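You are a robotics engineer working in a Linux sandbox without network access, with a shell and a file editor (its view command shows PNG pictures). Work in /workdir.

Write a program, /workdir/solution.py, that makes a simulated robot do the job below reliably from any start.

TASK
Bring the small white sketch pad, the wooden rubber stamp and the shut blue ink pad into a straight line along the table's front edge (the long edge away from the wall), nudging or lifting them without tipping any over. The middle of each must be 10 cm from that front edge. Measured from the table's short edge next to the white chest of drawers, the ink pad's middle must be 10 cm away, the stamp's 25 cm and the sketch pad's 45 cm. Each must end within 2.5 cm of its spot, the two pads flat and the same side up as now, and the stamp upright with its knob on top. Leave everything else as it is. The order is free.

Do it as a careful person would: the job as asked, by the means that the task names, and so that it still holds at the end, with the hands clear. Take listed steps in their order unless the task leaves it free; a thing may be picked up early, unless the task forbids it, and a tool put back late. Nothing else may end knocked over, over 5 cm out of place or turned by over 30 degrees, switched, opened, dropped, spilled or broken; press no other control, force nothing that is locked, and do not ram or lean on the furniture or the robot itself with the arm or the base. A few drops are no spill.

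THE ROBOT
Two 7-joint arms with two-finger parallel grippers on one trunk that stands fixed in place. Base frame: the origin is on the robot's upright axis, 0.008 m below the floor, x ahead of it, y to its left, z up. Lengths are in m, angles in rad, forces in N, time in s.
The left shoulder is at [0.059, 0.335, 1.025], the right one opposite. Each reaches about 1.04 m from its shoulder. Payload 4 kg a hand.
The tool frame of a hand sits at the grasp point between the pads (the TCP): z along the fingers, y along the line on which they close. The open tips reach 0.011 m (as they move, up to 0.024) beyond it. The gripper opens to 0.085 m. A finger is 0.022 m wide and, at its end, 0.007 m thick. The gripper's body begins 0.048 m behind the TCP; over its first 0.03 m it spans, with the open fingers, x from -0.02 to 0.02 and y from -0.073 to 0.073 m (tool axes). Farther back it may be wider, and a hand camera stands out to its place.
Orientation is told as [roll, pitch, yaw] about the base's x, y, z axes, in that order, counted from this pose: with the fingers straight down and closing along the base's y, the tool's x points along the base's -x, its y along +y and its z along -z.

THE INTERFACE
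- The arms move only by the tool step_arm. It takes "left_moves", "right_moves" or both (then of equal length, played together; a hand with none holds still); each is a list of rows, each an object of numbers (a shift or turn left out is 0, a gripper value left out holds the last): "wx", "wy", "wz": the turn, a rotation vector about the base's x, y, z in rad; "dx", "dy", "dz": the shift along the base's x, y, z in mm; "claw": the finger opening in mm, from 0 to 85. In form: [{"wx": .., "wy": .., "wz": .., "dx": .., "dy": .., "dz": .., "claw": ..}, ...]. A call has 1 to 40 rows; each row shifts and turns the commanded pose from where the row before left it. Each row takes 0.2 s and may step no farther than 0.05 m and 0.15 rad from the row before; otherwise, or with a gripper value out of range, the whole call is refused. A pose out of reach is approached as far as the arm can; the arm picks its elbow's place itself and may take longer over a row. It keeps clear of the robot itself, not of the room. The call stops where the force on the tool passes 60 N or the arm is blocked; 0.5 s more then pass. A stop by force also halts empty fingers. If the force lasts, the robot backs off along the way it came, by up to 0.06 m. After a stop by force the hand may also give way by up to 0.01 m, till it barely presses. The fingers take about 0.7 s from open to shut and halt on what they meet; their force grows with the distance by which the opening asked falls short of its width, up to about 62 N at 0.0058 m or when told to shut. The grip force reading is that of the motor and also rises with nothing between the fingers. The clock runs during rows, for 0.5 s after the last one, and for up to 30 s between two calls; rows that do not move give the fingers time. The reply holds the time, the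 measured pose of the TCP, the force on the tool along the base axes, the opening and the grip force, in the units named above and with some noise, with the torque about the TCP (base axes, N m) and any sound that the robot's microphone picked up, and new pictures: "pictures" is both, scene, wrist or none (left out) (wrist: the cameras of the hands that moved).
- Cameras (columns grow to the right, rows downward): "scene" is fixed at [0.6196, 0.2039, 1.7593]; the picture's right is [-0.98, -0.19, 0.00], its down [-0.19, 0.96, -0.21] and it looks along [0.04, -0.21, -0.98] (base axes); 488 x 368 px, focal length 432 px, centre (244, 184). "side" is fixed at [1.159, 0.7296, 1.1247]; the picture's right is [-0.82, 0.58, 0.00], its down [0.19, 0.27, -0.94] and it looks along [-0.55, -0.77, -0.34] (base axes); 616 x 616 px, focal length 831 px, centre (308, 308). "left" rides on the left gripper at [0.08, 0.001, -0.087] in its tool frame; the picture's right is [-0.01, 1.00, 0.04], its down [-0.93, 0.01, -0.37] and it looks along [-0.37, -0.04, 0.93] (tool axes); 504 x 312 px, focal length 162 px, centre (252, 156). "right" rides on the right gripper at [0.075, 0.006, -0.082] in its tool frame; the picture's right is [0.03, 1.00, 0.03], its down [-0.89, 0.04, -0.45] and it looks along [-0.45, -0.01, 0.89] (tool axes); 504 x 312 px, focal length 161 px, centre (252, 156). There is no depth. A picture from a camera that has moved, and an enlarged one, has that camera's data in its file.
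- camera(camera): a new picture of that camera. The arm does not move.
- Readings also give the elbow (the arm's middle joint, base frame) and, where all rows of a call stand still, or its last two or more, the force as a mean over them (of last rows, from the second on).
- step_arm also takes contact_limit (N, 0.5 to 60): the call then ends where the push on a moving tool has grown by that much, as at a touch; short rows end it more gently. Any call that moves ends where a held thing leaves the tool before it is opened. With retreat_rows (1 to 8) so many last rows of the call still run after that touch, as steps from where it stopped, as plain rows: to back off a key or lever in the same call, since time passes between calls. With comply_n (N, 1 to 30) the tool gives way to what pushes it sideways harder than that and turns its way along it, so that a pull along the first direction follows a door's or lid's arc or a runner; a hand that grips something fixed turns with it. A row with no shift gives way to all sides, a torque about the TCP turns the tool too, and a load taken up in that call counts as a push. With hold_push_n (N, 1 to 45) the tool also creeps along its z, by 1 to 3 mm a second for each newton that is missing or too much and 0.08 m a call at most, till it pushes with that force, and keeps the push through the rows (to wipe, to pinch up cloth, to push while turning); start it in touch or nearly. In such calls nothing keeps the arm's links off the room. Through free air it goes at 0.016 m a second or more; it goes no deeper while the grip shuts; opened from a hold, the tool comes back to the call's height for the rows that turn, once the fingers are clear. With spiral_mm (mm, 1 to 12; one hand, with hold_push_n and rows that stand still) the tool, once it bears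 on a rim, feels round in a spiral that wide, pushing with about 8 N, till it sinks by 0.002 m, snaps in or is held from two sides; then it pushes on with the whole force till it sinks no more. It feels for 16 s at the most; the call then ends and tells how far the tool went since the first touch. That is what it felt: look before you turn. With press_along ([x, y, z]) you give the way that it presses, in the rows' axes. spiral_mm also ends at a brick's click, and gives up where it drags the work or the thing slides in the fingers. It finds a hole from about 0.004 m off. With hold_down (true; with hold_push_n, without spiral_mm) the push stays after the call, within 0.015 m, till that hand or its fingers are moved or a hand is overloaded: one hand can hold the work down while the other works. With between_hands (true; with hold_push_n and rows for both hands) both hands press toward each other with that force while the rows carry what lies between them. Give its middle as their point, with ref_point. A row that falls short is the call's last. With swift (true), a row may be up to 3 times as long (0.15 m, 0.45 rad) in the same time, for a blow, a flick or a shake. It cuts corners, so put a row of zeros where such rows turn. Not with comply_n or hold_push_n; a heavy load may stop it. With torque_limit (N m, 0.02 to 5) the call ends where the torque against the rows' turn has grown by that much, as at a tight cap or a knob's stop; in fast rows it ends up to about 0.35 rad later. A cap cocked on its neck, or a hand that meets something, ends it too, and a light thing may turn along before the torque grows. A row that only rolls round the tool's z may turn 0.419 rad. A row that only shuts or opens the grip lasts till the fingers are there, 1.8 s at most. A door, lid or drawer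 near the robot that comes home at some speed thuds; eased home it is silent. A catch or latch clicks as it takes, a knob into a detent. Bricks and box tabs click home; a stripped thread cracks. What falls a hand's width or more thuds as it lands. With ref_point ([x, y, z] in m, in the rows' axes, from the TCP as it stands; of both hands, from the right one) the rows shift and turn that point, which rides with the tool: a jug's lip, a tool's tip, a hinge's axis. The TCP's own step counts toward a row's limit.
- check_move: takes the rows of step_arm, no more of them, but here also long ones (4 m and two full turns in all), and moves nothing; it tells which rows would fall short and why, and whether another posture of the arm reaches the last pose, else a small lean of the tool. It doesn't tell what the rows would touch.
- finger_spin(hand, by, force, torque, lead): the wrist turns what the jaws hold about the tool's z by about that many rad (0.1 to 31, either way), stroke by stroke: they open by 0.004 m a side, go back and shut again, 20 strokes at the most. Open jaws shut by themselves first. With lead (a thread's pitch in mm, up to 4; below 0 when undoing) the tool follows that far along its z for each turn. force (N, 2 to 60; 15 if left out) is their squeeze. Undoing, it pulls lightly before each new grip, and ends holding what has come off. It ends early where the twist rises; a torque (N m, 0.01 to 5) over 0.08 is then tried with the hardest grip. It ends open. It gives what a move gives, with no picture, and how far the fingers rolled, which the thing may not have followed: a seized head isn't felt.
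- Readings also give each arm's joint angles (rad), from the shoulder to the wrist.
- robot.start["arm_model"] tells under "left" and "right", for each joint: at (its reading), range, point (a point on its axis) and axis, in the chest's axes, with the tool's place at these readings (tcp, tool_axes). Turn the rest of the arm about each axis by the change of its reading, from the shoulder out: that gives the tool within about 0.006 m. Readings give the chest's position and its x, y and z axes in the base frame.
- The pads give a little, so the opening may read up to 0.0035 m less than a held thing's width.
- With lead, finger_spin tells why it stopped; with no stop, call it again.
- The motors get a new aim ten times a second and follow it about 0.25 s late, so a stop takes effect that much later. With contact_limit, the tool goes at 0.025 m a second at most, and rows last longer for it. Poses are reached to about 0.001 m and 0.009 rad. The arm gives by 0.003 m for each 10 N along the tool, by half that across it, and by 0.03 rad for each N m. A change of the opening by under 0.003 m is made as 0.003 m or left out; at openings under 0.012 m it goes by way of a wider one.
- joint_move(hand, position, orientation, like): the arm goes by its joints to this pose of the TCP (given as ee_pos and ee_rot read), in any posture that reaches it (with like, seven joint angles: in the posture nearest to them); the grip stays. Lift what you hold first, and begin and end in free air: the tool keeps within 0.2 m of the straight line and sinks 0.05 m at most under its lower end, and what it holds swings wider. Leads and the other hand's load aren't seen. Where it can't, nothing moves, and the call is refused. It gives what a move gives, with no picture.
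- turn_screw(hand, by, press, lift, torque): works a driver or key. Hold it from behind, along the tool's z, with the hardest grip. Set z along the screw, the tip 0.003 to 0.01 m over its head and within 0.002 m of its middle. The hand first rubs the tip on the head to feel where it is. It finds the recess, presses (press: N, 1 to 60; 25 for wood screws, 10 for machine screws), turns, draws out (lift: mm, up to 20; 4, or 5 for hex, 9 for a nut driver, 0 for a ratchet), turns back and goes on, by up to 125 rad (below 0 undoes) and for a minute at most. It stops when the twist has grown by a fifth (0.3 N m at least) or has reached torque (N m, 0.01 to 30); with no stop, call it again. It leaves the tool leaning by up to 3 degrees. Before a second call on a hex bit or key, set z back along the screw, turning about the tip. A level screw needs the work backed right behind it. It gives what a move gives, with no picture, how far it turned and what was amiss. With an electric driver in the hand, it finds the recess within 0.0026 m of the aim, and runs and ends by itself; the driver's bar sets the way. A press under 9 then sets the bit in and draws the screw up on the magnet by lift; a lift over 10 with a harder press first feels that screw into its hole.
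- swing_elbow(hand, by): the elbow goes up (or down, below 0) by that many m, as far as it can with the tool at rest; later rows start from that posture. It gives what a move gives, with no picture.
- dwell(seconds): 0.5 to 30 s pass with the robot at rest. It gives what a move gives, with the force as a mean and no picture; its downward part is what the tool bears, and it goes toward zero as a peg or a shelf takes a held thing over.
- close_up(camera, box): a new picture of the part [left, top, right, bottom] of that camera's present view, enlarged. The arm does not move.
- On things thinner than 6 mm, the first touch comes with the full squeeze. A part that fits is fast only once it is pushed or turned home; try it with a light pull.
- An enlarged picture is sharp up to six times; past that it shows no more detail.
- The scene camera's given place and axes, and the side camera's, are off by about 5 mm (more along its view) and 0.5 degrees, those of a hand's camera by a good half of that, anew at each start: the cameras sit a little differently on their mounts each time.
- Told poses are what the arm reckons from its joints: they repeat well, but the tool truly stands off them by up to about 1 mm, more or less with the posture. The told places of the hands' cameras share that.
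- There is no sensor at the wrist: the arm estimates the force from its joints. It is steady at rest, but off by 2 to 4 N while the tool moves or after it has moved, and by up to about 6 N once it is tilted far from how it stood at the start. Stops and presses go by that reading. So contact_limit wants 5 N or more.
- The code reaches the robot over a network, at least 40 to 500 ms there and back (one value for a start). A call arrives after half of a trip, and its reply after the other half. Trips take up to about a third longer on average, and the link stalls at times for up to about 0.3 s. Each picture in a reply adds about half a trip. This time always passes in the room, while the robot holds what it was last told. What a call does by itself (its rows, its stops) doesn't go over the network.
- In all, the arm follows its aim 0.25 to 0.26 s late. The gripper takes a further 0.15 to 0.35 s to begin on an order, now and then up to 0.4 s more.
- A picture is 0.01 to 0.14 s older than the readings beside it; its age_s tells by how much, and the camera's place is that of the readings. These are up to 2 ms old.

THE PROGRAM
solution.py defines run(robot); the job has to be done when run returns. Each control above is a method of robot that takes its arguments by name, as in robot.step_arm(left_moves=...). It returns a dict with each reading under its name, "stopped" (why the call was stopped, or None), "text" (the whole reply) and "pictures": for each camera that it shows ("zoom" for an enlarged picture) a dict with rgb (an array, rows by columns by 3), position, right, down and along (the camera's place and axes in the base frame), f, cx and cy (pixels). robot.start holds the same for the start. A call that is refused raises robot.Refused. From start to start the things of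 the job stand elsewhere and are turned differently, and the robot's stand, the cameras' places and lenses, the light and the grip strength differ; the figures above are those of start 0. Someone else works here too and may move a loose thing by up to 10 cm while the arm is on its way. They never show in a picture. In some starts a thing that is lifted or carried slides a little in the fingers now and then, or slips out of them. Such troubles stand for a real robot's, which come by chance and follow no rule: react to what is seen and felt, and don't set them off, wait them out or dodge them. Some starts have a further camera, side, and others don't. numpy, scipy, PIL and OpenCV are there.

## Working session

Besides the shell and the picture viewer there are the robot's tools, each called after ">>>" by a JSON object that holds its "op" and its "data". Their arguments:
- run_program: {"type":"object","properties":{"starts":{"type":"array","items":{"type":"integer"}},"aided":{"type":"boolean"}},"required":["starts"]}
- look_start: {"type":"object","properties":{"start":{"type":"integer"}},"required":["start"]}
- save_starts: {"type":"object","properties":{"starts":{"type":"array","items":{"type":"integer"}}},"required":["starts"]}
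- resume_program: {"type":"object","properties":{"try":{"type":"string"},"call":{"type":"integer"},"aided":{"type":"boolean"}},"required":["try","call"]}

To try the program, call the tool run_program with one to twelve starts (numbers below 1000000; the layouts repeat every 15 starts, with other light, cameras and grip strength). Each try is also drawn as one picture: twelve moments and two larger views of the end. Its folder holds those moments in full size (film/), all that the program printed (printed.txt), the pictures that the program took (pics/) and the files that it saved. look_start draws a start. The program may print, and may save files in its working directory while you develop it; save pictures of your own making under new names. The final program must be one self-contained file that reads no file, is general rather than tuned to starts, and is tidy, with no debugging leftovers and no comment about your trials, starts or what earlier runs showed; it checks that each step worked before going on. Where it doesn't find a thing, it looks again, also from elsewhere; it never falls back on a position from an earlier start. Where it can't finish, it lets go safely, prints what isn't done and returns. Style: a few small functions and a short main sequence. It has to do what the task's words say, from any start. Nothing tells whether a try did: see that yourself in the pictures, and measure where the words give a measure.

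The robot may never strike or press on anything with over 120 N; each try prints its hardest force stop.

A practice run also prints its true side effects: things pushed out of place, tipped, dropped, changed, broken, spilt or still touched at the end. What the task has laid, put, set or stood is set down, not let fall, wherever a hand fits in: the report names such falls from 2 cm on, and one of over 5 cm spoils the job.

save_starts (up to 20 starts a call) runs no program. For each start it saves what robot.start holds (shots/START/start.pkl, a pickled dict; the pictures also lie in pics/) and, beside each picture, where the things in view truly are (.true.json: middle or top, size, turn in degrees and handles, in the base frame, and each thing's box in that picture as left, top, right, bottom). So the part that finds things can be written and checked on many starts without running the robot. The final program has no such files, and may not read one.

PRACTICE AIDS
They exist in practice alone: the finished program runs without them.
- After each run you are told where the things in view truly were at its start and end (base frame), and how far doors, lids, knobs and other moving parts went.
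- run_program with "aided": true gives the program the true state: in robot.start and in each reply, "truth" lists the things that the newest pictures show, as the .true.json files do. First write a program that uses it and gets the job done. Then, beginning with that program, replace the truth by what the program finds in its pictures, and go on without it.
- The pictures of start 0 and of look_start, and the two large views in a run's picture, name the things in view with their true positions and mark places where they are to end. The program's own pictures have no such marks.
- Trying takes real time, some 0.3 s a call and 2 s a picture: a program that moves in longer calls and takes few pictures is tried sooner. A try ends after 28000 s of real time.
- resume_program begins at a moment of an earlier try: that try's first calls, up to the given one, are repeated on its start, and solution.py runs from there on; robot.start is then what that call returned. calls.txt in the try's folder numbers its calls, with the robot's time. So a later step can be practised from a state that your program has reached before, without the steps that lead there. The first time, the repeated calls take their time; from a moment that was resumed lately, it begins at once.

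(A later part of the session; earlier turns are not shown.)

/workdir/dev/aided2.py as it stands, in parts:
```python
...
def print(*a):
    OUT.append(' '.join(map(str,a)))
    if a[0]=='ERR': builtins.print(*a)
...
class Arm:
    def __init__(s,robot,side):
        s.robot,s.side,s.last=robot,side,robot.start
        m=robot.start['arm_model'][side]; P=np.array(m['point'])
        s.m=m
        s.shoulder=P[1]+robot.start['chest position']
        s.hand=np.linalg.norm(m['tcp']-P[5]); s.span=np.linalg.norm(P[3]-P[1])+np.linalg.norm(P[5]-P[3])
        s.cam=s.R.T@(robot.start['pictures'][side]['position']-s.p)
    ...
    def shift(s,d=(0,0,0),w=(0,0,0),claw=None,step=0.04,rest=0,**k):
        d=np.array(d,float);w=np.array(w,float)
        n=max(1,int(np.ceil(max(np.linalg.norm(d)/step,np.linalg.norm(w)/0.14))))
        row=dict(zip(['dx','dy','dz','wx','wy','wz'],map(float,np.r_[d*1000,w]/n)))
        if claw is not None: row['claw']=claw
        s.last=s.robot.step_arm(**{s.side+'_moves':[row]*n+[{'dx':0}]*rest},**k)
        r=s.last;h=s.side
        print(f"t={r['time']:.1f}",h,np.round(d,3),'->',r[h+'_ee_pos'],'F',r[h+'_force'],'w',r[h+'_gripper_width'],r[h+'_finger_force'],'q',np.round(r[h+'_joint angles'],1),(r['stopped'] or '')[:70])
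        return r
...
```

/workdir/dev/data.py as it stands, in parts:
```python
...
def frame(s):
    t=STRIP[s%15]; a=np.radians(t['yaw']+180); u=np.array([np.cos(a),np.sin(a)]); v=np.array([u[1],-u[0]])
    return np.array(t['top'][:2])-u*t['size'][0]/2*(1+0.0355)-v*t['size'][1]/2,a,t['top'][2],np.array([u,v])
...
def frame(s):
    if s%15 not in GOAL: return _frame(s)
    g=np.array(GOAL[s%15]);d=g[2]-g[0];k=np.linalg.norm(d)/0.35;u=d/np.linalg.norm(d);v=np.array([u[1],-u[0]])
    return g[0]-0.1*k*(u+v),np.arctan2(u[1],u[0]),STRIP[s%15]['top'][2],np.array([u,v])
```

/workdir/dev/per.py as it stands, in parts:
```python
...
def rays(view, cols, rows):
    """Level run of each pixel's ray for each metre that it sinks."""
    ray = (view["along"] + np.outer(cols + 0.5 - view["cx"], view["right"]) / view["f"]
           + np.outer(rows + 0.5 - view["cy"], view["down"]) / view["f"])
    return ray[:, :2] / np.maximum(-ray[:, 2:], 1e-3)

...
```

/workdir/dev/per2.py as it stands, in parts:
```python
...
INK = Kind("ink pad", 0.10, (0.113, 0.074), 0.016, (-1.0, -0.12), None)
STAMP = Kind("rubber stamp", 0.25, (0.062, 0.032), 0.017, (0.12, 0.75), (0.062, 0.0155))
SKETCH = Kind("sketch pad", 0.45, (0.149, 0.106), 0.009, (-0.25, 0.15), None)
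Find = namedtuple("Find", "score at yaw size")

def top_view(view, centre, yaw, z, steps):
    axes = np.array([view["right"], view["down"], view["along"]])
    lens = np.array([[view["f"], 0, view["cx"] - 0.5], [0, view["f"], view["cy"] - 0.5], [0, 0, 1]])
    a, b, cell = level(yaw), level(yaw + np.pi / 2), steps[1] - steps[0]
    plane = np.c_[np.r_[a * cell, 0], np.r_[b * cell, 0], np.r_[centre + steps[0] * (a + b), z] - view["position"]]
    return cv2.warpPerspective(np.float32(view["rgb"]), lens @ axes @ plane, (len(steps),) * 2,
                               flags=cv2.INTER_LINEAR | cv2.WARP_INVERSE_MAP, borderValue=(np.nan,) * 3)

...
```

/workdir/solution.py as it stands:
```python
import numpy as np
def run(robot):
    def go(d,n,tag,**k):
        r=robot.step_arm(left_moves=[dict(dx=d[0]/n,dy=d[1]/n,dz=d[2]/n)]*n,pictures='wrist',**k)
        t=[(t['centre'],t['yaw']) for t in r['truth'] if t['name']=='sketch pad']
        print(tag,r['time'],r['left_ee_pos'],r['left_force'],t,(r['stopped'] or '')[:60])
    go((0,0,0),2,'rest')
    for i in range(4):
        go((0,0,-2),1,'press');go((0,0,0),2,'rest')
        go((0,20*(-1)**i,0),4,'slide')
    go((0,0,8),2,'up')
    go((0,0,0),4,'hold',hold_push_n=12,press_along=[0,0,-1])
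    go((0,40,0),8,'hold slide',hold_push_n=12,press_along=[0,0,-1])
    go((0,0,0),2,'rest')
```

View /workdir/m1.png

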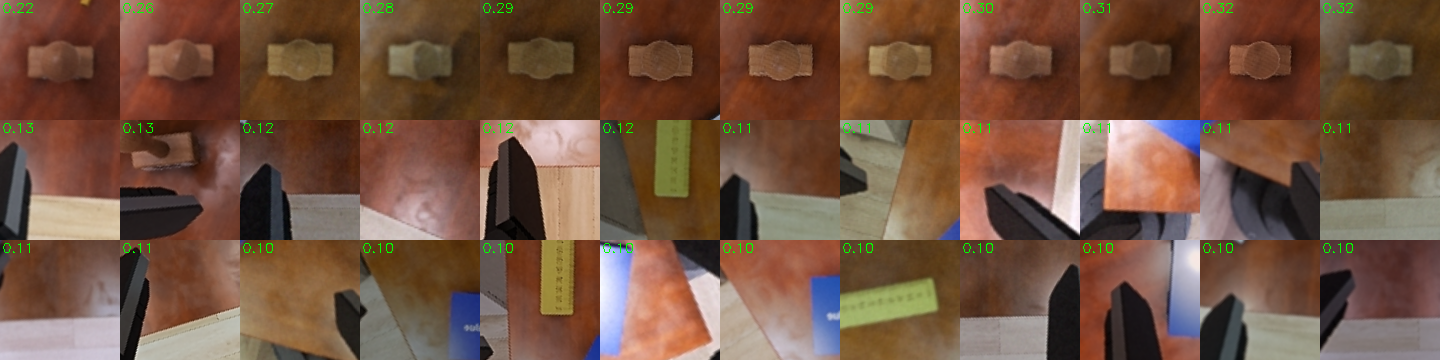

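```bash
cd /workdir; cat > dev/main.py <<'E'
"""Line up the ink pad, the rubber stamp and the sketch pad along the table's front edge.

The robot faces the table's corner: the front edge runs off to its left, the short edge by the
chest of drawers to its right. The hand cameras measure edges and things from above. The pads are
slid under the shut fingertips, or nudged on their rim; the stamp is carried by its knob.
"""
from collections import namedtuple

import cv2
import numpy as np
from numpy.linalg import norm
from scipy.ndimage import map_coordinates
from scipy.optimize import least_squares
from scipy.spatial.transform import Rotation

# spot: distances from the short edge and the front edge; size, top: rough measures of the block;
# warmth: range of its colour; knob: height and radius; sure: least score of a good match.
Kind = namedtuple("Kind", "name spot size top warmth knob sure")
SKETCH_PAD = Kind("sketch pad", (0.45, 0.10), (0.149, 0.106), 0.009, (-0.30, 0.18), None, 0.35)
INK_PAD = Kind("ink pad", (0.10, 0.10), (0.113, 0.074), 0.016, (-1.00, -0.10), None, 0.35)
STAMP = Kind("rubber stamp", (0.25, 0.10), (0.062, 0.032), 0.017, (0.08, 0.75), (0.062, 0.0155), 0.16)
KINDS = (SKETCH_PAD, INK_PAD, STAMP)

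Thing = namedtuple("Thing", "score at yaw size")
Table = namedtuple("Table", "corner axes z")

UP = np.array([0.0, 0.0, 1.0])
TIP_EDGE = np.array([-0.011, 0.0, 0.024])  # lowest edge of the shut, leaning fingers (tool frame)
TIP_MIDDLE = np.array([0.0, 0.0, 0.013])
TIP_RADIUS = 0.011
RUN_UP = 0.014  # gap between fingers and rim before a nudge
CLEAR = 0.10  # fingertips this high pass over everything
TOLERANCE = 0.009
LOOKOUTS = ((0.45, 0.15), (0.22, 0.22), (0.07, 0.07), (0.10, 0.28), (0.33, 0.08), (0.38, 0.28), (0.58, 0.18))


class Stuck(Exception):
    """The job cannot go on."""


def level(angle):
    return np.array([np.cos(angle), np.sin(angle)])


def table_point(table, spot):
    return table.corner + np.array(spot) @ table.axes


def from_edges(table, points):
    """Distance to the nearer of the two edges, below 0 off the table."""
    return ((points - table.corner) @ table.axes.T).min(-1)


def warmth(rgb):
    return (rgb[..., 0] - rgb[..., 2]) / (rgb[..., 0] + rgb[..., 2] + 10)


# ---------------------------------------------------------------- finding the table

def ray_runs(view, cols, rows):
    """Level run of each pixel's ray for each metre that it sinks."""
    rays = (view["along"] * view["f"] + np.outer(cols + 0.5 - view["cx"], view["right"])
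            + np.outer(rows + 0.5 - view["cy"], view["down"]))
    return rays[:, :2] / np.maximum(-rays[:, 2:], 0.1)


def wood_borders(view):
    """Pixels where wood meets something paler, as rows of camera place, ray run and way into the wood."""
    rgb = cv2.GaussianBlur(np.float32(view["rgb"]), (0, 0), 1.0)
    gx, gy = (cv2.Sobel(-rgb[..., 2], cv2.CV_32F, *order) for order in ((1, 0), (0, 1)))
    rows, cols = np.nonzero(cv2.Canny(np.int16(gx), np.int16(gy), 30, 50, L2gradient=True))
    dc, dr = level(np.arctan2(gy[rows, cols], gx[rows, cols]))
    inner, outer = (map_coordinates(warmth(rgb), [rows + k * dr, cols + k * dc], order=1) for k in (3, -3))
    runs = ray_runs(view, cols, rows)
    along = ray_runs(view, cols - dr, rows + dc) - runs
    inward = level(np.arctan2(along[:, 0], -along[:, 1])).T
    borders = np.c_[np.tile(view["position"], (len(runs), 1)), runs, inward]
    return borders[(inner > outer + 0.12) & (norm(runs, axis=1) < 1.5)]


def find_table(views, low, high):
    """Fit two square edges, at a height between low and high, to the wood's borders in all views."""
    borders = np.vstack([wood_borders(view) for view in views])
    bins = np.arange(-0.5, 1.0, 0.005)

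    def axes(yaw):
        return np.array([level(yaw), level(yaw - np.pi / 2)])

    def offsets(yaw, z, facing):
        points = borders[:, :2] + borders[:, 3:5] * (borders[:, 2:3] - z)
        return [points[borders[:, 5:] @ inward > 0.95] @ axis for inward, axis in zip(axes(facing), axes(yaw))]

    def vote(yaw, z):
        a, b = (np.convolve(np.histogram(o, bins)[0], [1, 2, 2, 1], "same") for o in offsets(yaw, z, yaw))
        return a.max() * b.max(), yaw, z, bins[a.argmax()], bins[b.argmax()]

    def misfits(fit):
        return [o - edge for o, edge in zip(offsets(*fit[:2], guess[0]), fit[2:])]

    _, *guess = max(vote(yaw, z) for yaw in np.radians(np.arange(5, 86, 1.5)) for z in np.arange(low, high, 0.009))
    fit = least_squares(lambda x: np.concatenate(misfits(x)), guess, loss="arctan", f_scale=0.008,
                        bounds=([-9, low, -9, -9], [9, high, 9, 9])).x
    if min(np.sum(abs(misfit) < 0.008) for misfit in misfits(fit)) < 60:
        return None
    return Table(fit[2:] @ axes(fit[0]), axes(fit[0]), fit[1])


# ---------------------------------------------------------------- finding the things

def with_votes(view, kind):
    """Add a fourth layer to the picture: 1 where it has the kind's colour, -1 where not, 0 where it is dark."""
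    rgb = np.float32(view["rgb"])
    soft = cv2.blur(rgb, (3, 3))
    lit = soft.max(2) > 0.4 * np.median(soft[..., 0])
    green = soft[..., 1] / (soft[..., 0] + 1)
    not_table = green > np.percentile(green[lit], 20) + 0.09
    coloured = not_table & (warmth(soft) > kind.warmth[0]) & (warmth(soft) < kind.warmth[1])
    return dict(view, rgb=np.dstack([rgb, np.float32(lit * (2 * coloured - 1))]))


def top_view(view, centre, yaw, z, steps):
    """The picture redrawn on a square grid in the level plane at height z; NaN where it shows nothing."""
    lens = np.array([[view["f"], 0, view["cx"] - 0.5], [0, view["f"], view["cy"] - 0.5], [0, 0, 1]])
    a, b, cell = np.r_[level(yaw), 0], np.r_[level(yaw + np.pi / 2), 0], steps[1] - steps[0]
    plane = np.c_[a * cell, b * cell, np.r_[centre, z] + steps[0] * (a + b) - view["position"]]
    warp = lens @ np.array([view["right"], view["down"], view["along"]]) @ plane
    return cv2.warpPerspective(np.float32(view["rgb"]), warp, (len(steps), len(steps)),
                               flags=cv2.INTER_LINEAR | cv2.WARP_INVERSE_MAP, borderValue=(np.nan,) * 4)


def sharp_edges(image, cell):
    """Sharp edges as two layers: their strength (0 to 1) times cosine and sine of twice their angle."""
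    rgb = cv2.GaussianBlur(image[..., :3], (0, 0), 0.001 / cell)
    gx, gy = (cv2.Sobel(rgb, cv2.CV_32F, *order, scale=1 / (8000 * cell)) for order in ((1, 0), (0, 1)))
    xx, yy, xy = (cv2.patchNaNs(cv2.transform(p, np.ones((1, 3)))) for p in (gx * gx, gy * gy, gx * gy))
    energy = xx + yy + 1e-6
    near, around = ((2 * round(radius / cell) + 1,) * 2 for radius in (0.004, 0.008))
    strength = np.maximum(energy - cv2.blur(energy, around), 0) / (cv2.dilate(energy, np.ones(near)) + 6)
    return (xx - yy) / energy * strength, 2 * xy / energy * strength


def evidence(strength):
    return np.log(np.maximum(strength, 0) + 0.015)


def side_evidence(edges, halves, length):
    """For each half width, the evidence for two sides that far to the left and right of each cell."""
    side = evidence(cv2.blur(edges, (1, length)))
    return np.array([np.roll(side, half, 1) + np.roll(side, -half, 1) for half in halves]) / 2


def ring_evidence(image, cell, radius):
    count = int(radius / cell) + 3
    y, x = np.mgrid[-count:count + 1, -count:count + 1] * cell
    ring = np.exp(-((np.hypot(x, y) - radius) / 0.0012) ** 2)
    kernels = level(2 * np.arctan2(y, x)) * ring / ring.sum()
    return evidence(sum(cv2.filter2D(e, -1, kernel) for e, kernel in zip(sharp_edges(image, cell), kernels)))


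def colour_fit(image, cell, inner, halves):
    """0 to 1: a block round each cell has the right colour, and that colour stops at both of its ends."""
    image = np.nan_to_num(image)
    votes = image[..., 3]
    share = cv2.blur(np.maximum(votes, 0), inner) / np.maximum(cv2.blur(abs(votes), inner), 0.4)
    bands = cv2.blur(image[..., :3], (2 * round(0.004 / cell) + 1, inner[1]))
    changes = []
    for way in (1, -1):
        inside = np.roll(bands, way * (halves[0] - round(0.006 / cell)), 1)
        outside = np.roll(bands, way * (halves[-1] + round(0.007 / cell)), 1)
        changes.append(abs(inside - outside).sum(2) / (inside.sum(2) + 10))
    return np.minimum(share / 0.7, 1) * np.clip(np.minimum(*changes) / 0.15, 0.3, 1)


def match(view, table, kind, guess, radius, spread, cell):
    """The best outline at the guess's yaw, within radius of its place and a share, spread, of its size."""
    count = int((radius + 0.6 * guess.size[0] + 0.012) / cell)
    steps = np.arange(-count, count + 1) * cell
    image = top_view(view, guess.at, guess.yaw, table.z + kind.top, steps)
    edges = sharp_edges(image, cell)[0]
    inner = [2 * int(0.42 * s / cell) + 1 for s in guess.size]
    halves = [np.arange(round(h * (1 - spread)), round(h * (1 + spread)) + 1) for h in guess.size / 2 / cell]
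    sides = side_evidence(edges, halves[0], inner[1]), side_evidence(-edges.T, halves[1], inner[0]).swapaxes(1, 2)
    parts = [side.max(0) for side in sides]
    if kind.knob:
        knob_level = top_view(view, guess.at, guess.yaw, table.z + kind.knob[0], steps)
        parts.append(ring_evidence(knob_level, cell, kind.knob[1]))
    shifts = np.dstack(np.meshgrid(steps, steps)) @ np.array([level(guess.yaw), level(guess.yaw + np.pi / 2)])
    allowed = (norm(shifts, axis=2) <= radius) & (from_edges(table, guess.at + shifts) > 0)
    scores = np.exp(np.mean(parts, 0)) * colour_fit(image, cell, inner, halves[0]) * allowed
    row, col = np.unravel_index(scores.argmax(), scores.shape)
    size = np.array([2 * cell * half[side[:, row, col].argmax()] for half, side in zip(halves, sides)])
    return Thing(scores[row, col], guess.at + shifts[row, col], guess.yaw, size)


def best(things):
    return max(things, key=lambda thing: thing.score)


def locate(view, table, kind, guess, radius, turn, spread):
    """Match coarsely, up to turn degrees either way from the guess, and then finely."""
    view = with_votes(view, kind)
    rough = best(match(view, table, kind, guess._replace(yaw=guess.yaw + by), radius, spread, 0.002)
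                 for by in np.radians(np.arange(-turn, turn + 1, 4)))
    return best(match(view, table, kind, guess._replace(at=rough.at, yaw=rough.yaw + by), 0.005, spread, 0.0008)
                for by in np.radians(np.arange(-3, 4)))


def search(view, table, kind):
    """The best match of any yaw and plausible size on the part of the table below the camera."""
    return locate(view, table, kind, Thing(0, view["position"][:2], 0, np.array(kind.size)), 0.22, 88, 0.15)


def track(view, table, kind, thing):
    """Find a measured thing again close by, partly hidden as it may be; None if it is gone."""
    seen = locate(view, table, kind, thing, 0.04, 16, 0)
    return seen if seen.score > 0.06 else None


def is_bare(view, table, point):
    """Whether the fingers would meet only table at this point."""
    steps = np.arange(-0.03, 0.03, 0.001)
    strength = np.hypot(*sharp_edges(top_view(view, point, 0, table.z, steps) / 3, 0.001))
    return strength[np.hypot(*np.meshgrid(steps, steps)) < TIP_RADIUS + 0.004].max() < 0.3


# ---------------------------------------------------------------- free ways

def outline(thing, at, margin=0.004):
    corners = np.array([[1, 1], [-1, 1], [-1, -1], [1, -1]]) * (thing.size / 2 + margin)
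    return at + corners @ np.array([level(thing.yaw), level(thing.yaw + np.pi / 2)])


def overlap(thing, places, others):
    """Square millimetres of the others that the thing sweeps over between these places."""
    swept = cv2.convexHull(np.float32(1000 * np.vstack([outline(thing, at) for at in places])))
    return sum(cv2.intersectConvexConvex(swept, np.float32(1000 * outline(o, o.at)))[0] for o in others)


def is_free(thing, start, end, others):
    return overlap(thing, [start, end], others) < overlap(thing, [start], others) + 20


def nudge_start(thing, way):
    """Where the fingers go down to nudge a pad this way, or None if they would glance off its rim."""
    way = way / norm(way)
    square = abs(np.array([level(thing.yaw), level(thing.yaw + np.pi / 2)]) @ way)
    if square.max() < np.cos(np.radians(25)):
        return None
    return thing.at - way * (thing.size[square.argmax()] / 2 + TIP_RADIUS + RUN_UP) / square.max()


# ---------------------------------------------------------------- the arms

class Arm:
    """One arm, worked with the fingers leaning away from the shoulder and the camera on top."""

    def __init__(self, robot, side):
        self.robot, self.side, self.reply = robot, side, robot.start
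        model = robot.start["arm_model"][side]
        shoulder, elbow, wrist = np.array(model["point"])[[1, 3, 5]]
        self.shoulder = shoulder + robot.start["chest position"]
        self.span = norm(elbow - shoulder) + norm(wrist - elbow) - 0.015
        self.wrist = np.array([0, 0, -norm(model["tcp"] - wrist)])
        self.camera = self.axes.T @ (self.view["position"] - self.point())
        self.half_turn = -np.sign(model["at"][6] * model["axis"][6][2]) * np.pi * UP
        self.rest = self.shoulder + [0.38, 0, 0.03]

    @property
    def axes(self):
        return Rotation.from_euler("xyz", self.reply[self.side + "_ee_rot"]).as_matrix() @ np.diag([-1, 1, -1])

    @property
    def view(self):
        return self.reply["pictures"][self.side]

    @property
    def opening(self):
        return self.reply[self.side + "_gripper_width"]

    def point(self, part=(0, 0, 0)):
        return self.reply[self.side + "_ee_pos"] + self.axes @ part

    def step(self, shift=(0, 0, 0), turn=(0, 0, 0), speed=0.2, claw=None, look=False, **options):
        """One straight move; True if nothing stopped it."""
        count = int(np.clip(np.ceil(max(norm(shift) / (0.2 * speed), norm(turn) / 0.14)), 1, 38))
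        row = dict(zip(("dx", "dy", "dz", "wx", "wy", "wz"), (np.r_[1000 * np.array(shift), turn] / count).tolist()))
        if claw is not None:
            row["claw"] = claw
        options[self.side + "_moves"] = [row] * count + [{"dx": 0}] * (2 if look else 0)
        self.reply = self.robot.step_arm(pictures="wrist" if look else "none", **options)
        return not self.reply["stopped"]

    def pose(self, point, part):
        """TCP and axes that bring a part of the hand to a point with the least lean, and how far it falls short."""
        away = point - self.shoulder
        heading = np.arctan2(away[1], away[0])
        for lean in np.linspace(0.3, 1.0, 36):
            axes = Rotation.from_euler("xyz", [np.pi, -lean, heading]).as_matrix()
            wrist = away + axes @ (self.wrist - part)
            short = max(norm(wrist[:2]) - np.sqrt(self.span ** 2 - wrist[2] ** 2), 0)
            if not short:
                break
        return point - axes @ part - short * np.r_[level(heading), 0], axes, short

    def go(self, point, part=(0, 0, 0), **options):
        """Move through free air; True if the hand got there."""
        tcp, axes, _ = self.pose(point, part)
        turn = Rotation.from_matrix(axes @ self.axes.T).as_rotvec()
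        return self.step(tcp - self.point(), turn, **options) and norm(tcp - self.point()) < 0.006

    def go_above(self, point, part, tips, claw):
        """Stand with the fingertips at height tips, so that going straight down brings the part to the point."""
        tcp, axes, _ = self.pose(point, part)
        tcp[2] = tips - (axes @ TIP_EDGE)[2]
        turn = Rotation.from_matrix(axes @ self.axes.T).as_rotvec()
        return self.step(tcp - self.point(), turn, claw=claw, look=True) and norm(tcp - self.point()) < 0.006

    def lower(self, z, part=TIP_EDGE):
        """Go straight down till the part is at height z, slowly at the end; False if it touches something first."""
        for above, speed, limit in ((0.02, 0.025, 8), (0, 0.01, 5)):
            drop = self.point(part)[2] - z - above
            if drop > 0 and not self.step(-drop * UP, speed=speed, contact_limit=limit):
                return False
        return True

    def rise(self, tips):
        if self.point(TIP_EDGE)[2] < tips - 0.005:
            self.step((tips - self.point(TIP_EDGE)[2]) * UP, speed=0.1)

    def park(self):
        if norm(self.point() - self.rest) > 0.03:
            self.go(self.rest)


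# ---------------------------------------------------------------- the job

class Job:
    def __init__(self, robot):
        self.robot = robot
        self.arms = [Arm(robot, side) for side in ("left", "right")]
        self.table = None
        self.things, self.views = {}, {}
        self.stubborn = set()  # pads that do not follow the fingertips
        self.taken = []  # points where the fingers could not get down

    def goal(self, kind):
        return table_point(self.table, kind.spot)

    def misplaced(self):
        return [k for k in KINDS if k not in self.things or norm(self.things[k].at - self.goal(k)) > TOLERANCE]

    def nearest_arm(self, *points):
        return min(self.arms, key=lambda arm: max(norm(point - arm.shoulder[:2]) for point in points))

    def take_arm(self, *points):
        """The arm that reaches these points best, with the other one out of its way."""
        arm = self.nearest_arm(*points)
        self.arms[1 - self.arms.index(arm)].park()
        return arm

    def look(self, arm, point, height):
        arm.go(np.r_[point, self.table.z + height], arm.camera, claw=85, look=True)
        return arm.view

    def survey(self):
        """Find the table's corner, edges and height, and roughly where the things are."""
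        views = [self.robot.start["pictures"][name] for name in ("scene", "left", "right")]
        for arm in self.arms:
            if not arm.step(arm.rest - arm.point(), arm.half_turn, look=True):
                raise Stuck(f"the {arm.side} hand could not turn its camera outward")
        self.table = find_table(views, 0.62, 0.90) or find_table(
            [arm.view for arm in self.arms] + [self.robot.camera(camera="scene")["pictures"]["scene"]], 0.62, 0.90)
        views, table = [], None
        for spot in LOOKOUTS if self.table else ():
            point = table_point(self.table, spot)
            views.append(self.look(self.take_arm(point), point, 0.33))
            if len(views) >= 3 and (table := find_table(views, self.table.z - 0.05, self.table.z + 0.05)):
                break
        if not table:
            raise Stuck("the table's edges were not found")
        self.table = table
        self.things = {kind: best(search(view, table, kind) for view in views) for kind in KINDS}
        z = self.feel_table()
        self.table = find_table(views, z, z + 1e-4) or table._replace(z=z)

    def feel_table(self):
        """The table's height, by a light touch well away from the things."""
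        points = [table_point(self.table, (along, 0.05)) for along in np.arange(0.06, 0.45, 0.06)]
        for point in sorted(points, key=lambda p: -min(norm(p - thing.at) for thing in self.things.values())):
            arm, z = self.take_arm(point), self.table.z
            touched = arm.go_above(np.r_[point, z], TIP_EDGE, z + CLEAR, 0) and not arm.lower(z - 0.018)
            felt = arm.point(TIP_EDGE)[2]
            arm.rise(z + CLEAR)
            if touched and felt < z + 0.015:
                return felt
        raise Stuck("the table top was not felt where it was seen")

    def inspect(self, kind):
        """Measure a thing from straight above; if it is not where it was, look for it from elsewhere."""
        for point in [self.things[kind].at] + [table_point(self.table, spot) for spot in LOOKOUTS]:
            for _ in range(3):
                view = self.look(self.take_arm(point, self.goal(kind)), point, 0.27)
                seen = search(view, self.table, kind)
                below = norm(seen.at - point) < 0.03
                if below and seen.score > kind.sure:
                    self.things[kind], self.views[kind] = seen, view
                    return
                if below or seen.score < 0.7 * kind.sure:
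                    break
                point = seen.at
        del self.things[kind]
        raise Stuck(f"the {kind.name} was not found the right way up")

    def nudge_cost(self, kind, way):
        """What speaks against nudging a pad this way; infinite if it cannot be done."""
        start = nudge_start(self.things[kind], way)
        if start is None or norm(way) > 0.07 or any(norm(start - point) < 0.015 for point in self.taken):
            return np.inf
        out_of_reach = self.nearest_arm(start).pose(np.r_[start, self.table.z + 0.016], TIP_MIDDLE)[2]
        crowded = any(norm(point - self.things[STAMP].at) < 0.08 for point in (start, start + way))
        return np.inf if out_of_reach or crowded else 0.05 * (not is_bare(self.views[kind], self.table, start))

    def plan(self, kind):
        """The free straight shift that helps a thing most toward its spot, or None."""
        thing, goal = self.things[kind], self.goal(kind)
        others = [t for k, t in self.things.items() if k != kind]
        their_spots = [t._replace(at=self.goal(k)) for k, t in self.things.items() if k != kind]

        def left_to_do(at):
            hindrances = (not is_free(thing, at, goal, others)) + (overlap(thing, [at], their_spots) > 0)
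            return norm(goal - at) + 0.2 * hindrances

        def cost(way):
            end = thing.at + way
            if from_edges(self.table, end) < 0.04 or not is_free(thing, thing.at, end, others):
                return np.inf
            return left_to_do(end) + 0.1 * norm(way) + (self.nudge_cost(kind, way) if kind in self.stubborn else 0)

        ways = [goal - thing.at] + [length * level(thing.yaw + angle) for angle in np.radians(np.arange(0, 360, 11.25))
                                    for length in (0.008, 0.016, 0.03, 0.045, 0.06, 0.10, 0.15)]
        way = min((w for w in ways if left_to_do(thing.at + w) < left_to_do(thing.at) - 0.002), key=cost)
        return way if cost(way) < np.inf else None

    def still_there(self, arm, kind):
        seen = track(arm.view, self.table, kind, self.things[kind])
        return seen is not None and norm(seen.at - self.things[kind].at) < 0.012

    def slide(self, arm, kind, way):
        """Press lightly on a pad's middle and draw it along, watching that it follows."""
        thing, top = self.things[kind], self.table.z + kind.top
        if not (arm.go_above(np.r_[thing.at, top], TIP_EDGE, self.table.z + CLEAR, 0) and self.still_there(arm, kind)):
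            return
        if arm.lower(top - 0.012) or abs(arm.point(TIP_EDGE)[2] - top) > 0.005:
            return
        if not (arm.step(-0.005 * UP, speed=0.015, look=True) and self.still_there(arm, kind)):
            return
        first = seen = track(arm.view, self.table, kind, thing)
        pressed_at, stroke = arm.point()[:2], 0.22 * thing.size[1]
        for _ in range(int(norm(way) / stroke) + 4):
            rest = first.at + way - seen.at
            if norm(rest) < 0.003:
                return
            moved = arm.step(np.r_[rest * min(1, stroke / norm(rest)), 0], speed=0.04, look=True)
            if not moved or not (seen := track(arm.view, self.table, kind, seen)):
                return
            self.things[kind] = seen
            slip = norm(arm.point()[:2] - pressed_at - (seen.at - first.at))
            if slip > stroke / 2:
                if norm(seen.at - first.at) < 2 * slip:
                    self.stubborn.add(kind)
                return

    def nudge(self, arm, kind, way):
        """Push a pad on its rim, in line with its middle."""
        thing, z = self.things[kind], self.table.z
        start, ahead = nudge_start(thing, way), np.r_[way, 0] / norm(way)
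        if not (arm.go_above(np.r_[start, z + 0.016], TIP_MIDDLE, z + CLEAR, 0) and self.still_there(arm, kind)):
            return
        if not arm.lower(z + 0.002):
            self.taken.append(start)
            return
        if arm.step(ahead * (RUN_UP + norm(way)), speed=0.025, contact_limit=12):
            self.things[kind] = thing._replace(at=thing.at + way)
        arm.step(-0.008 * ahead, speed=0.04)

    def carry(self, arm, kind, way):
        """Lift the stamp just off the table by its knob, carry it and set it down."""
        thing, (height, radius) = self.things[kind], kind.knob
        knob, tcp = np.r_[thing.at, self.table.z + height], np.zeros(3)
        if not (arm.go_above(knob, tcp, self.table.z + CLEAR, 85) and self.still_there(arm, kind)):
            return
        if not (arm.lower(knob[2], tcp) and arm.step(look=True) and self.still_there(arm, kind)):
            return
        arm.step(claw=2000 * radius + 10)
        arm.step(claw=2000 * radius - 10)
        for shift in (0.015 * UP, np.r_[way, 0]):
            if abs(arm.opening - 2 * radius) > 0.006 or not arm.step(shift, speed=0.05):
                break
        self.things[kind] = thing._replace(at=arm.point()[:2])

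    def let_go(self, arm):
        """Set down the stamp if the hand holds it, and lift the hand clear."""
        height, radius = STAMP.knob
        if abs(arm.opening - 2 * radius) < 0.007:
            arm.lower(self.table.z + height - 0.002, np.zeros(3))
        if 0.01 < arm.opening < 0.07:
            arm.step(claw=1000 * arm.opening + 6)
            arm.step(claw=85)
        arm.rise(self.table.z + CLEAR)

    def advance(self):
        """Make one move with a misplaced thing, those with a free straight way first."""
        def blocked(kind):
            others = [t for k, t in self.things.items() if k != kind]
            return not is_free(self.things[kind], self.things[kind].at, self.goal(kind), others)

        for kind in sorted(self.misplaced(), key=blocked):
            if kind not in self.views:
                return self.inspect(kind)
            if (way := self.plan(kind)) is not None:
                move = self.carry if kind.knob else self.nudge if kind in self.stubborn else self.slide
                arm = self.take_arm(self.things[kind].at, self.goal(kind))
                self.views.clear()
                move(arm, kind, way)
                self.let_go(arm)
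                return self.inspect(kind)
        raise Stuck("no free way is left")

    def is_done(self):
        """Whether every thing has been seen on its spot since the last move."""
        for kind in reversed(KINDS):
            if not self.misplaced() and kind not in self.views:
                self.inspect(kind)
        return not self.misplaced()

    def withdraw(self):
        for arm in self.arms:
            if self.table:
                self.let_go(arm)
            arm.park()


def run(robot):
    job = Job(robot)
    try:
        job.survey()
        for _ in range(40):
            if job.is_done():
                break
            job.advance()
    except (Stuck, robot.Refused) as reason:
        print("Stopped:", reason)
    job.withdraw()
    for kind in job.misplaced():
        print(f"Not done: the {kind.name} is not known to be on its spot.")
E
cat > dev/hook.py <<'E'


# ---- development logging
import builtins as _b, pickle as _pk
_OUT=[]
def _log(*a): _OUT.append(' '.join(map(str,a)))
def _f(t): return 'None' if t is None else f"sc {t.score:.2f} at {np.round(t.at,3)} yaw {np.degrees(t.yaw):.0f} size {np.round(t.size*1000)}"
_step=Arm.step
def _s(self,shift=(0,0,0),*a,**k):
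    r=_step(self,shift,*a,**k);p=self.reply;h=self.side
    _log(f"   t={p['time']:.1f}",h[0],np.round(np.array(shift)*1000).astype(int),'tip',np.round(self.point(TIP_EDGE),4),f"lean {np.arccos(-self.axes[2,2]):.2f}",'F',p[h+'_force'],'w',self.opening,(p['stopped'] or '')[:90], *[l for l in p['text'].split('\n') if 'sound' in l or 'heard' in l])
    return r
Arm.step=_s
def _wrap(fn):
    def w(view,table,kind,*a):
        r=fn(view,table,kind,*a);_log('  ',fn.__name__,kind.name,_f(r));return r
    return w
search=_wrap(search);track=_wrap(track)
_MOVES=[]
def _wm(n):
    fn=getattr(Job,n)
    def w(self,arm,kind,way):
        _log(n.upper(),kind.name,np.round(way,3));_MOVES.append(n[:2]+':'+kind.name[:3]);return fn(self,arm,kind,way)
    setattr(Job,n,w)
for _n in('slide','nudge','carry'):_wm(_n)
_init=Job.__init__;_J=[]
def _i(self,robot):
    _init(self,robot);_J.append(self)
    if FORCE_NUDGE: self.stubborn|={SKETCH_PAD,INK_PAD}
Job.__init__=_i
_run=run
def run(robot):
    try:_run(robot)
    finally:
        j=_J[-1]
        _log('TABLE',j.table,[np.round(j.goal(k),3) for k in KINDS])
        print(' '.join(_MOVES))
        open('out.txt','w').write('\n'.join(_OUT))
E
cat > dev/build.sh <<'E'
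cd /workdir; (cat dev/main.py; echo "FORCE_NUDGE=${1:-0}"; cat dev/hook.py) > solution.py
E
cat > dev/t5.py <<'E'
import sys,time; sys.path.insert(0,'dev')
from main import *; from data import *
from collections import defaultdict
from multiprocessing import Pool
cv2.setNumThreads(1)
def one(a):
    d,s,L=a;out=[];c,_,z,M=frame(s);known={};tb=Table(c,M,z)
    P=L[0][1]['pictures']; t=find_table([P[k] for k in('scene','left','right')],0.62,0.9)
    V=[v for tag,r,T in L if tag=='survey' for v in r['pictures'].values()]
    t2=find_table(V,z,z+1e-4)
    out.append(('table0',s,0,(t.corner-c)*1000,0));out.append(('table',s,0,(table_point(t2,(.45,.1))-table_point(tb,(.45,.1)))*1000,0))
    for tag,r,T in L:
        for k in KINDS:
            w=tag.split()[0]
            if tag.endswith(k.name) and w in('hover','low','press','slid','after','at'):
                v=[p for n,p in r['pictures'].items() if n not in('scene','side')][0]
                t=np.array(T[k.name]['centre'][:2]);t0=time.time()
                f=search(v,tb,k) if w in('hover','after') else locate(v,tb,k,known[k.name]._replace(at=t+[0.011,-0.007]),0.04,16,0)
                if w=='hover':known[k.name]=f
                out.append((tag,s,f.score,(f.at-t)*1000,time.time()-t0))
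    return out
if __name__=='__main__':
    R=defaultdict(list)
    for o in Pool(2).map(one,list(runs())):
        for x in o:R[x[0]].append(x)
    for tag,x in R.items():
        print(f"{tag:19}",'sc %.2f-%.2f'%(min(i[2] for i in x),max(i[2] for i in x)),'t%.1f'%x[0][4],' '.join('%d,%d'%tuple(i[3].round()) for i in x))
E
python3 dev/t5.py; sh dev/build.sh
```

```text
table0              sc 0.00-0.00 t0.0 -1,6 -2,7 0,-7 -8,3 0,12 -7,3 -1,2 0,2 -1,-3 -2,3 -4,2 -2,2
table               sc 0.00-0.00 t0.0 3,3 4,-3 5,1 4,0 -2,-7 4,-1 2,1 2,2 2,-3 2,0 3,1 -2,2
hover ink pad       sc 0.57-0.74 t0.9 0,2 -1,0 6,0 3,2 -1,-5 4,0 3,2 1,0 3,-2 1,1 -1,-1 0,0
low ink pad         sc 0.11-0.53 t0.1 -1,2 0,0 6,0 1,1 2,10 2,0 4,2 1,0 1,-3 2,2 -1,0 -1,-1
press ink pad       sc 0.15-0.28 t0.1 0,1 1,-1 7,-1 -1,0 -1,-4 1,0 5,1 2,0 0,-2 3,2 -1,0 -2,-1
slid ink pad        sc 0.13-0.29 t0.1 -1,1 0,0 6,0 -1,1 -2,-5 1,-2 5,1 1,0 1,-3 3,1 -1,0 -1,0
after ink pad       sc 0.62-0.74 t0.9 -1,2 -1,-1 6,1 2,1 1,-5 3,-1 3,2 1,0 3,-2 1,2 -2,0 0,0
hover rubber stamp  sc 0.24-0.39 t1.3 -1,2 -1,-1 6,0 3,4 0,-5 3,0 2,1 1,0 2,-2 2,1 -1,0 0,0
low rubber stamp    sc 0.12-0.35 t0.1 -1,1 1,1 6,1 2,3 2,-4 3,0 4,1 2,0 -2,-5 3,1 1,-2 1,0
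at rubber stamp     sc 0.11-0.21 t0.1 1,2 -1,0 6,0 2,-1 -1,-3 4,0 4,2 3,0 2,-1 3,1 1,0 0,0
after rubber stamp  sc 0.27-0.38 t1.2 -1,2 -1,-1 5,1 2,2 0,-5 3,1 2,2 0,0 3,-2 2,1 -2,0 0,1
hover sketch pad    sc 0.70-0.78 t1.1 -1,3 0,-1 3,-3 4,-2 -1,-1 4,-2 4,3 0,-1 1,-2 -2,1 -2,3 0,3
low sketch pad      sc 0.13-0.53 t0.1 1,3 1,0 2,-3 4,-2 -2,-1 18,-7 2,3 0,-2 2,-2 12,-4 -1,2 -1,3
press sketch pad    sc 0.08-0.36 t0.1 0,1 -3,-2 2,-3 3,-1 -2,-2 3,-2 2,3 46,-17 2,-2 -1,-1 0,2 -1,3
slid sketch pad     sc 0.10-0.28 t0.1 2,4 -3,-2 1,-4 4,-2 -2,-2 4,-2 2,2 -1,-2 1,-1 -2,-1 1,2 -1,3
after sketch pad    sc 0.68-0.78 t1.2 0,3 0,-1 3,-3 2,-1 0,-1 5,-2 3,2 0,-2 0,-2 -1,0 -2,3 -1,2
```

```bash
cd /workdir; python3 - <<'E'
s=open('dev/main.py').read()
def rep(a,b):
    global s
    assert s.count(a)==1,(a,s.count(a)); s=s.replace(a,b)
rep('''Thing = namedtuple("Thing"''','''# How far a match may stray from its guess in place, yaw (degrees) and size (share), and how much
# a side that does not show is forgiven (0 to 1).
Leeway = namedtuple("Leeway", "radius turn spread mercy")
SEARCH, TRACK = Leeway(0.22, 88, 0.15, 0.1), Leeway(0.04, 16, 0.0, 1.0)

Thing = namedtuple("Thing"''')
a=s.index("def evidence(strength)");b=s.index("def is_bare")
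s=s[:a]+'''def evidence(strength, mercy):
    return np.log(np.maximum(strength, 0) + 0.15 * mercy)


def side_evidence(edges, halves, length, mercy):
    """For each half width, the evidence for two sides that far to the left and right of each cell."""
    side = evidence(cv2.blur(edges, (1, length)), mercy)
    return np.array([np.roll(side, half, 1) + np.roll(side, -half, 1) for half in halves]) / 2


def ring_strength(image, cell, radius):
    count = int(radius / cell) + 3
    y, x = np.mgrid[-count:count + 1, -count:count + 1] * cell
    ring = np.exp(-((np.hypot(x, y) - radius) / 0.0012) ** 2)
    kernels = level(2 * np.arctan2(y, x)) * ring / ring.sum()
    return sum(cv2.filter2D(edges, -1, kernel) for edges, kernel in zip(sharp_edges(image, cell), kernels))


def colour_fit(image, cell, inner, halves, mercy):
    """0 to 1: a block round each cell has the right colour, and that colour stops at both of its ends."""
    image = np.nan_to_num(image)
    votes = image[..., 3]
    share = cv2.blur(np.maximum(votes, 0), inner) / np.maximum(cv2.blur(abs(votes), inner), 0.4)
    bands = cv2.blur(image[..., :3], (2 * round(0.004 / cell) + 1, inner[1]))
    changes = []
    for way in (1, -1):
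        inside = np.roll(bands, way * (halves[0] - round(0.006 / cell)), 1)
        outside = np.roll(bands, way * (halves[-1] + round(0.007 / cell)), 1)
        changes.append(abs(inside - outside).sum(2) / (inside.sum(2) + 10))
    return np.minimum(share / 0.7, 1) * np.clip(np.minimum(*changes) / 0.15, mercy, 1)


def match(view, table, kind, guess, leeway, cell):
    """The best outline at the guess's yaw, on a grid with cells of that size."""
    radius, _, spread, mercy = leeway
    count = int((radius + 0.6 * guess.size[0] + 0.012) / cell)
    steps = np.arange(-count, count + 1) * cell
    image = top_view(view, guess.at, guess.yaw, table.z + kind.top, steps)
    edges = sharp_edges(image, cell)[0]
    inner = [2 * int(0.42 * s / cell) + 1 for s in guess.size]
    halves = [np.arange(round(h * (1 - spread)), round(h * (1 + spread)) + 1) for h in guess.size / 2 / cell]
    sides = (side_evidence(edges, halves[0], inner[1], mercy),
             side_evidence(-edges.T, halves[1], inner[0], mercy).swapaxes(1, 2))
    parts = [side.max(0) for side in sides]
    if kind.knob:
        knob_level = top_view(view, guess.at, guess.yaw, table.z + kind.knob[0], steps)
        parts.append(evidence(ring_strength(knob_level, cell, kind.knob[1]), mercy))
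    shifts = np.dstack(np.meshgrid(steps, steps)) @ np.array([level(guess.yaw), level(guess.yaw + np.pi / 2)])
    allowed = (norm(shifts, axis=2) <= radius) & (from_edges(table, guess.at + shifts) > 0)
    scores = np.exp(np.mean(parts, 0)) * colour_fit(image, cell, inner, halves[0], mercy) * allowed
    row, col = np.unravel_index(scores.argmax(), scores.shape)
    size = np.array([2 * cell * half[side[:, row, col].argmax()] for half, side in zip(halves, sides)])
    return Thing(scores[row, col], guess.at + shifts[row, col], guess.yaw, size)


def best(things):
    return max(things, key=lambda thing: thing.score)


def locate(view, table, kind, guess, leeway):
    """Match a thing's outline, first coarsely and then finely."""
    view, fine = with_votes(view, kind), leeway._replace(radius=0.005)
    rough = best(match(view, table, kind, guess._replace(yaw=guess.yaw + by), leeway, 0.002)
                 for by in np.radians(np.arange(-leeway.turn, leeway.turn + 1, 4)))
    return best(match(view, table, kind, guess._replace(at=rough.at, yaw=rough.yaw + by), fine, 0.0008)
                for by in np.radians(np.arange(-3, 4)))


def search(view, table, kind):
    """The best match of any yaw and plausible size on the part of the table below the camera."""
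    return locate(view, table, kind, Thing(0, view["position"][:2], 0, np.array(kind.size)), SEARCH)


def track(view, table, kind, thing):
    """Find a measured thing again close by, partly hidden as it may be; None if it is gone."""
    seen = locate(view, table, kind, thing, TRACK)
    return seen if seen.score > 0.22 else None


'''+s[b:]
open('dev/main.py','w').write(s)
s=open('dev/t5.py').read()
rep("0.04,16,0)","TRACK)")
rep("                if w=='hover':known","""                if w in('low','press','at'):
                    g=[locate(v,tb,k,known[k.name]._replace(at=t+0.08*level(a)),TRACK._replace(radius=0.012)).score for a in np.arange(6)]
                    out.append(('  gone '+w+k.name[:3],s,max(g),np.zeros(2),0))
                if w=='hover':known""")
rep("' '.join('%d,%d'%tuple(i[3].round()) for i in x))","'' if 'gone' in tag else ' '.join('%d,%d'%tuple(i[3].round()) for i in x))")
open('dev/t5.py','w').write(s)
E
python3 dev/t5.py | grep -v -E '^(table|hover|after)'; sh dev/build.sh
```

```text
  gone lowink       sc 0.08-0.14 t0.0 
low ink pad         sc 0.44-0.67 t0.6 -1,2 0,0 6,0 0,2 -1,-4 2,0 4,2 1,0 2,-3 2,2 -1,0 -1,0
  gone pressink     sc 0.08-0.13 t0.0 
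press ink pad       sc 0.34-0.43 t0.6 0,1 -1,-1 6,-1 0,1 -1,-4 1,-1 4,1 2,0 0,-2 3,2 -1,0 -2,-1
slid ink pad        sc 0.34-0.45 t0.1 -1,1 -2,-1 5,0 0,2 -1,-3 2,0 4,1 1,0 2,-3 3,2 -2,1 -1,0
  gone lowrub       sc 0.16-0.22 t0.0 
low rubber stamp    sc 0.30-0.50 t0.5 0,2 1,1 7,1 2,3 3,-4 3,0 4,1 3,0 -3,-5 4,2 0,0 1,0
  gone atrub        sc 0.18-0.24 t0.0 
at rubber stamp     sc 0.29-0.39 t0.6 0,2 0,1 7,1 1,-1 0,-3 4,0 4,2 3,0 1,-2 4,2 1,-1 0,0
  gone lowske       sc 0.21-0.28 t0.0 
low sketch pad      sc 0.51-0.69 t0.9 1,3 1,0 2,-3 4,-2 -2,-1 3,-2 2,3 0,-2 2,-2 -2,-1 -1,2 -1,3
  gone pressske     sc 0.14-0.23 t0.0 
press sketch pad    sc 0.35-0.55 t0.9 0,4 1,0 2,-2 3,-1 -2,-2 3,-2 2,2 -1,-2 2,-2 -1,-1 0,2 -1,3
slid sketch pad     sc 0.34-0.53 t0.1 1,5 0,-1 1,-4 4,-2 -1,-2 4,-2 2,2 -1,-2 1,-1 -2,-1 0,3 -1,2
```

>>> {"op": "run_program", "data": {"starts": [0,4,12]}}

```text
start 0: the program ran to its end; ended at 161 s after 60 calls; force stops 0; side effects: none; picture: runs/006_start0/film.png
truly, at the start (base frame, m): sketch pad middle [0.936, 0.199, 0.775], turned -108.0 degrees; table front strip top [1.038, 0.369, 0.771], turned -133.0 degrees; rubber stamp middle [0.788, -0.074, 0.81], turned -163.0 degrees; ink pad middle [0.655, -0.205, 0.778], turned -103.0 degrees; ink pad lid middle [0.655, -0.205, 0.786], turned to -0.0 degrees (shut 0.0, open 178.0)
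truly, at the end (base frame, m): sketch pad middle [0.809, 0.159, 0.775], turned -114.0 degrees; table front strip top [1.038, 0.369, 0.771], turned -133.0 degrees; rubber stamp middle [0.674, 0.01, 0.81], turned -163.0 degrees; ink pad middle [0.572, -0.101, 0.778], turned -103.0 degrees; ink pad lid middle [0.572, -0.101, 0.786], turned to -0.0 degrees (shut 0.0, open 178.0)
truly, parts that move: ink pad lid turns from 0 (shut) to 178 (open) degrees: -0 at the start, -0 to -0 on the way, -0 at the end; notebook cover turns from 0 (shut) to 182 (open) degrees: 181.6 at the start, 181.6 to 181.6 on the way, 181.6 at the end
sl:ske sl:ink ca:rub

start 4: the program ran to its end; ended at 198 s after 69 calls; force stops 0; side effects: none; picture: runs/006_start4/film.png
truly, at the start (base frame, m): sketch pad middle [0.72, 0.131, 0.751], turned -108.0 degrees; rubber stamp middle [0.635, -0.039, 0.786], turned -163.0 degrees; ink pad middle [0.531, -0.156, 0.753], turned -103.0 degrees; ink pad lid middle [0.531, -0.156, 0.761], turned to -0.0 degrees (shut 0.0, open 178.0); ruler middle [0.744, -0.28, 0.748], turned -73.0 degrees; graphite pencil middle [0.795, -0.138, 0.75], turned -49.0 degrees
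truly, at the end (base frame, m): sketch pad middle [0.724, 0.196, 0.751], turned -105.0 degrees; table front strip top [0.939, 0.407, 0.747], turned -133.0 degrees; rubber stamp middle [0.584, 0.054, 0.786], turned -163.0 degrees; ink pad middle [0.483, -0.057, 0.753], turned -102.0 degrees; ink pad lid middle [0.483, -0.057, 0.761], turned to -0.0 degrees (shut 0.0, open 178.0); ruler middle [0.744, -0.28, 0.748], turned -73.0 degrees
truly, parts that move: ink pad lid turns from 0 (shut) to 178 (open) degrees: -0 at the start, -0 to -0 on the way, -0 at the end
sl:ske nu:ske nu:ske sl:ink ca:rub

start 12: the program ran to its end; ended at 142 s after 55 calls; force stops 0; side effects: none; picture: runs/006_start12/film.png
truly, at the start (base frame, m): sketch pad middle [0.799, 0.068, 0.746], turned -109.0 degrees; rubber stamp middle [0.747, -0.091, 0.78], turned -164.0 degrees; ink pad middle [0.621, -0.2, 0.748], turned -104.0 degrees; ink pad lid middle [0.621, -0.2, 0.756], turned to -0.0 degrees (shut 0.0, open 178.0); ruler middle [0.826, -0.365, 0.743], turned -52.0 degrees; graphite pencil middle [0.86, -0.205, 0.745], turned -50.0 degrees
truly, at the end (base frame, m): sketch pad middle [0.796, 0.139, 0.746], turned -114.0 degrees; rubber stamp middle [0.659, -0.005, 0.78], turned -164.0 degrees; ink pad middle [0.555, -0.111, 0.748], turned -104.0 degrees; ink pad lid middle [0.555, -0.111, 0.756], turned to -0.0 degrees (shut 0.0, open 178.0)
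truly, parts that move: ink pad lid turns from 0 (shut) to 178 (open) degrees: -0 at the start, -0 to -0 on the way, -0 at the end
sl:ske sl:ink ca:rub
```

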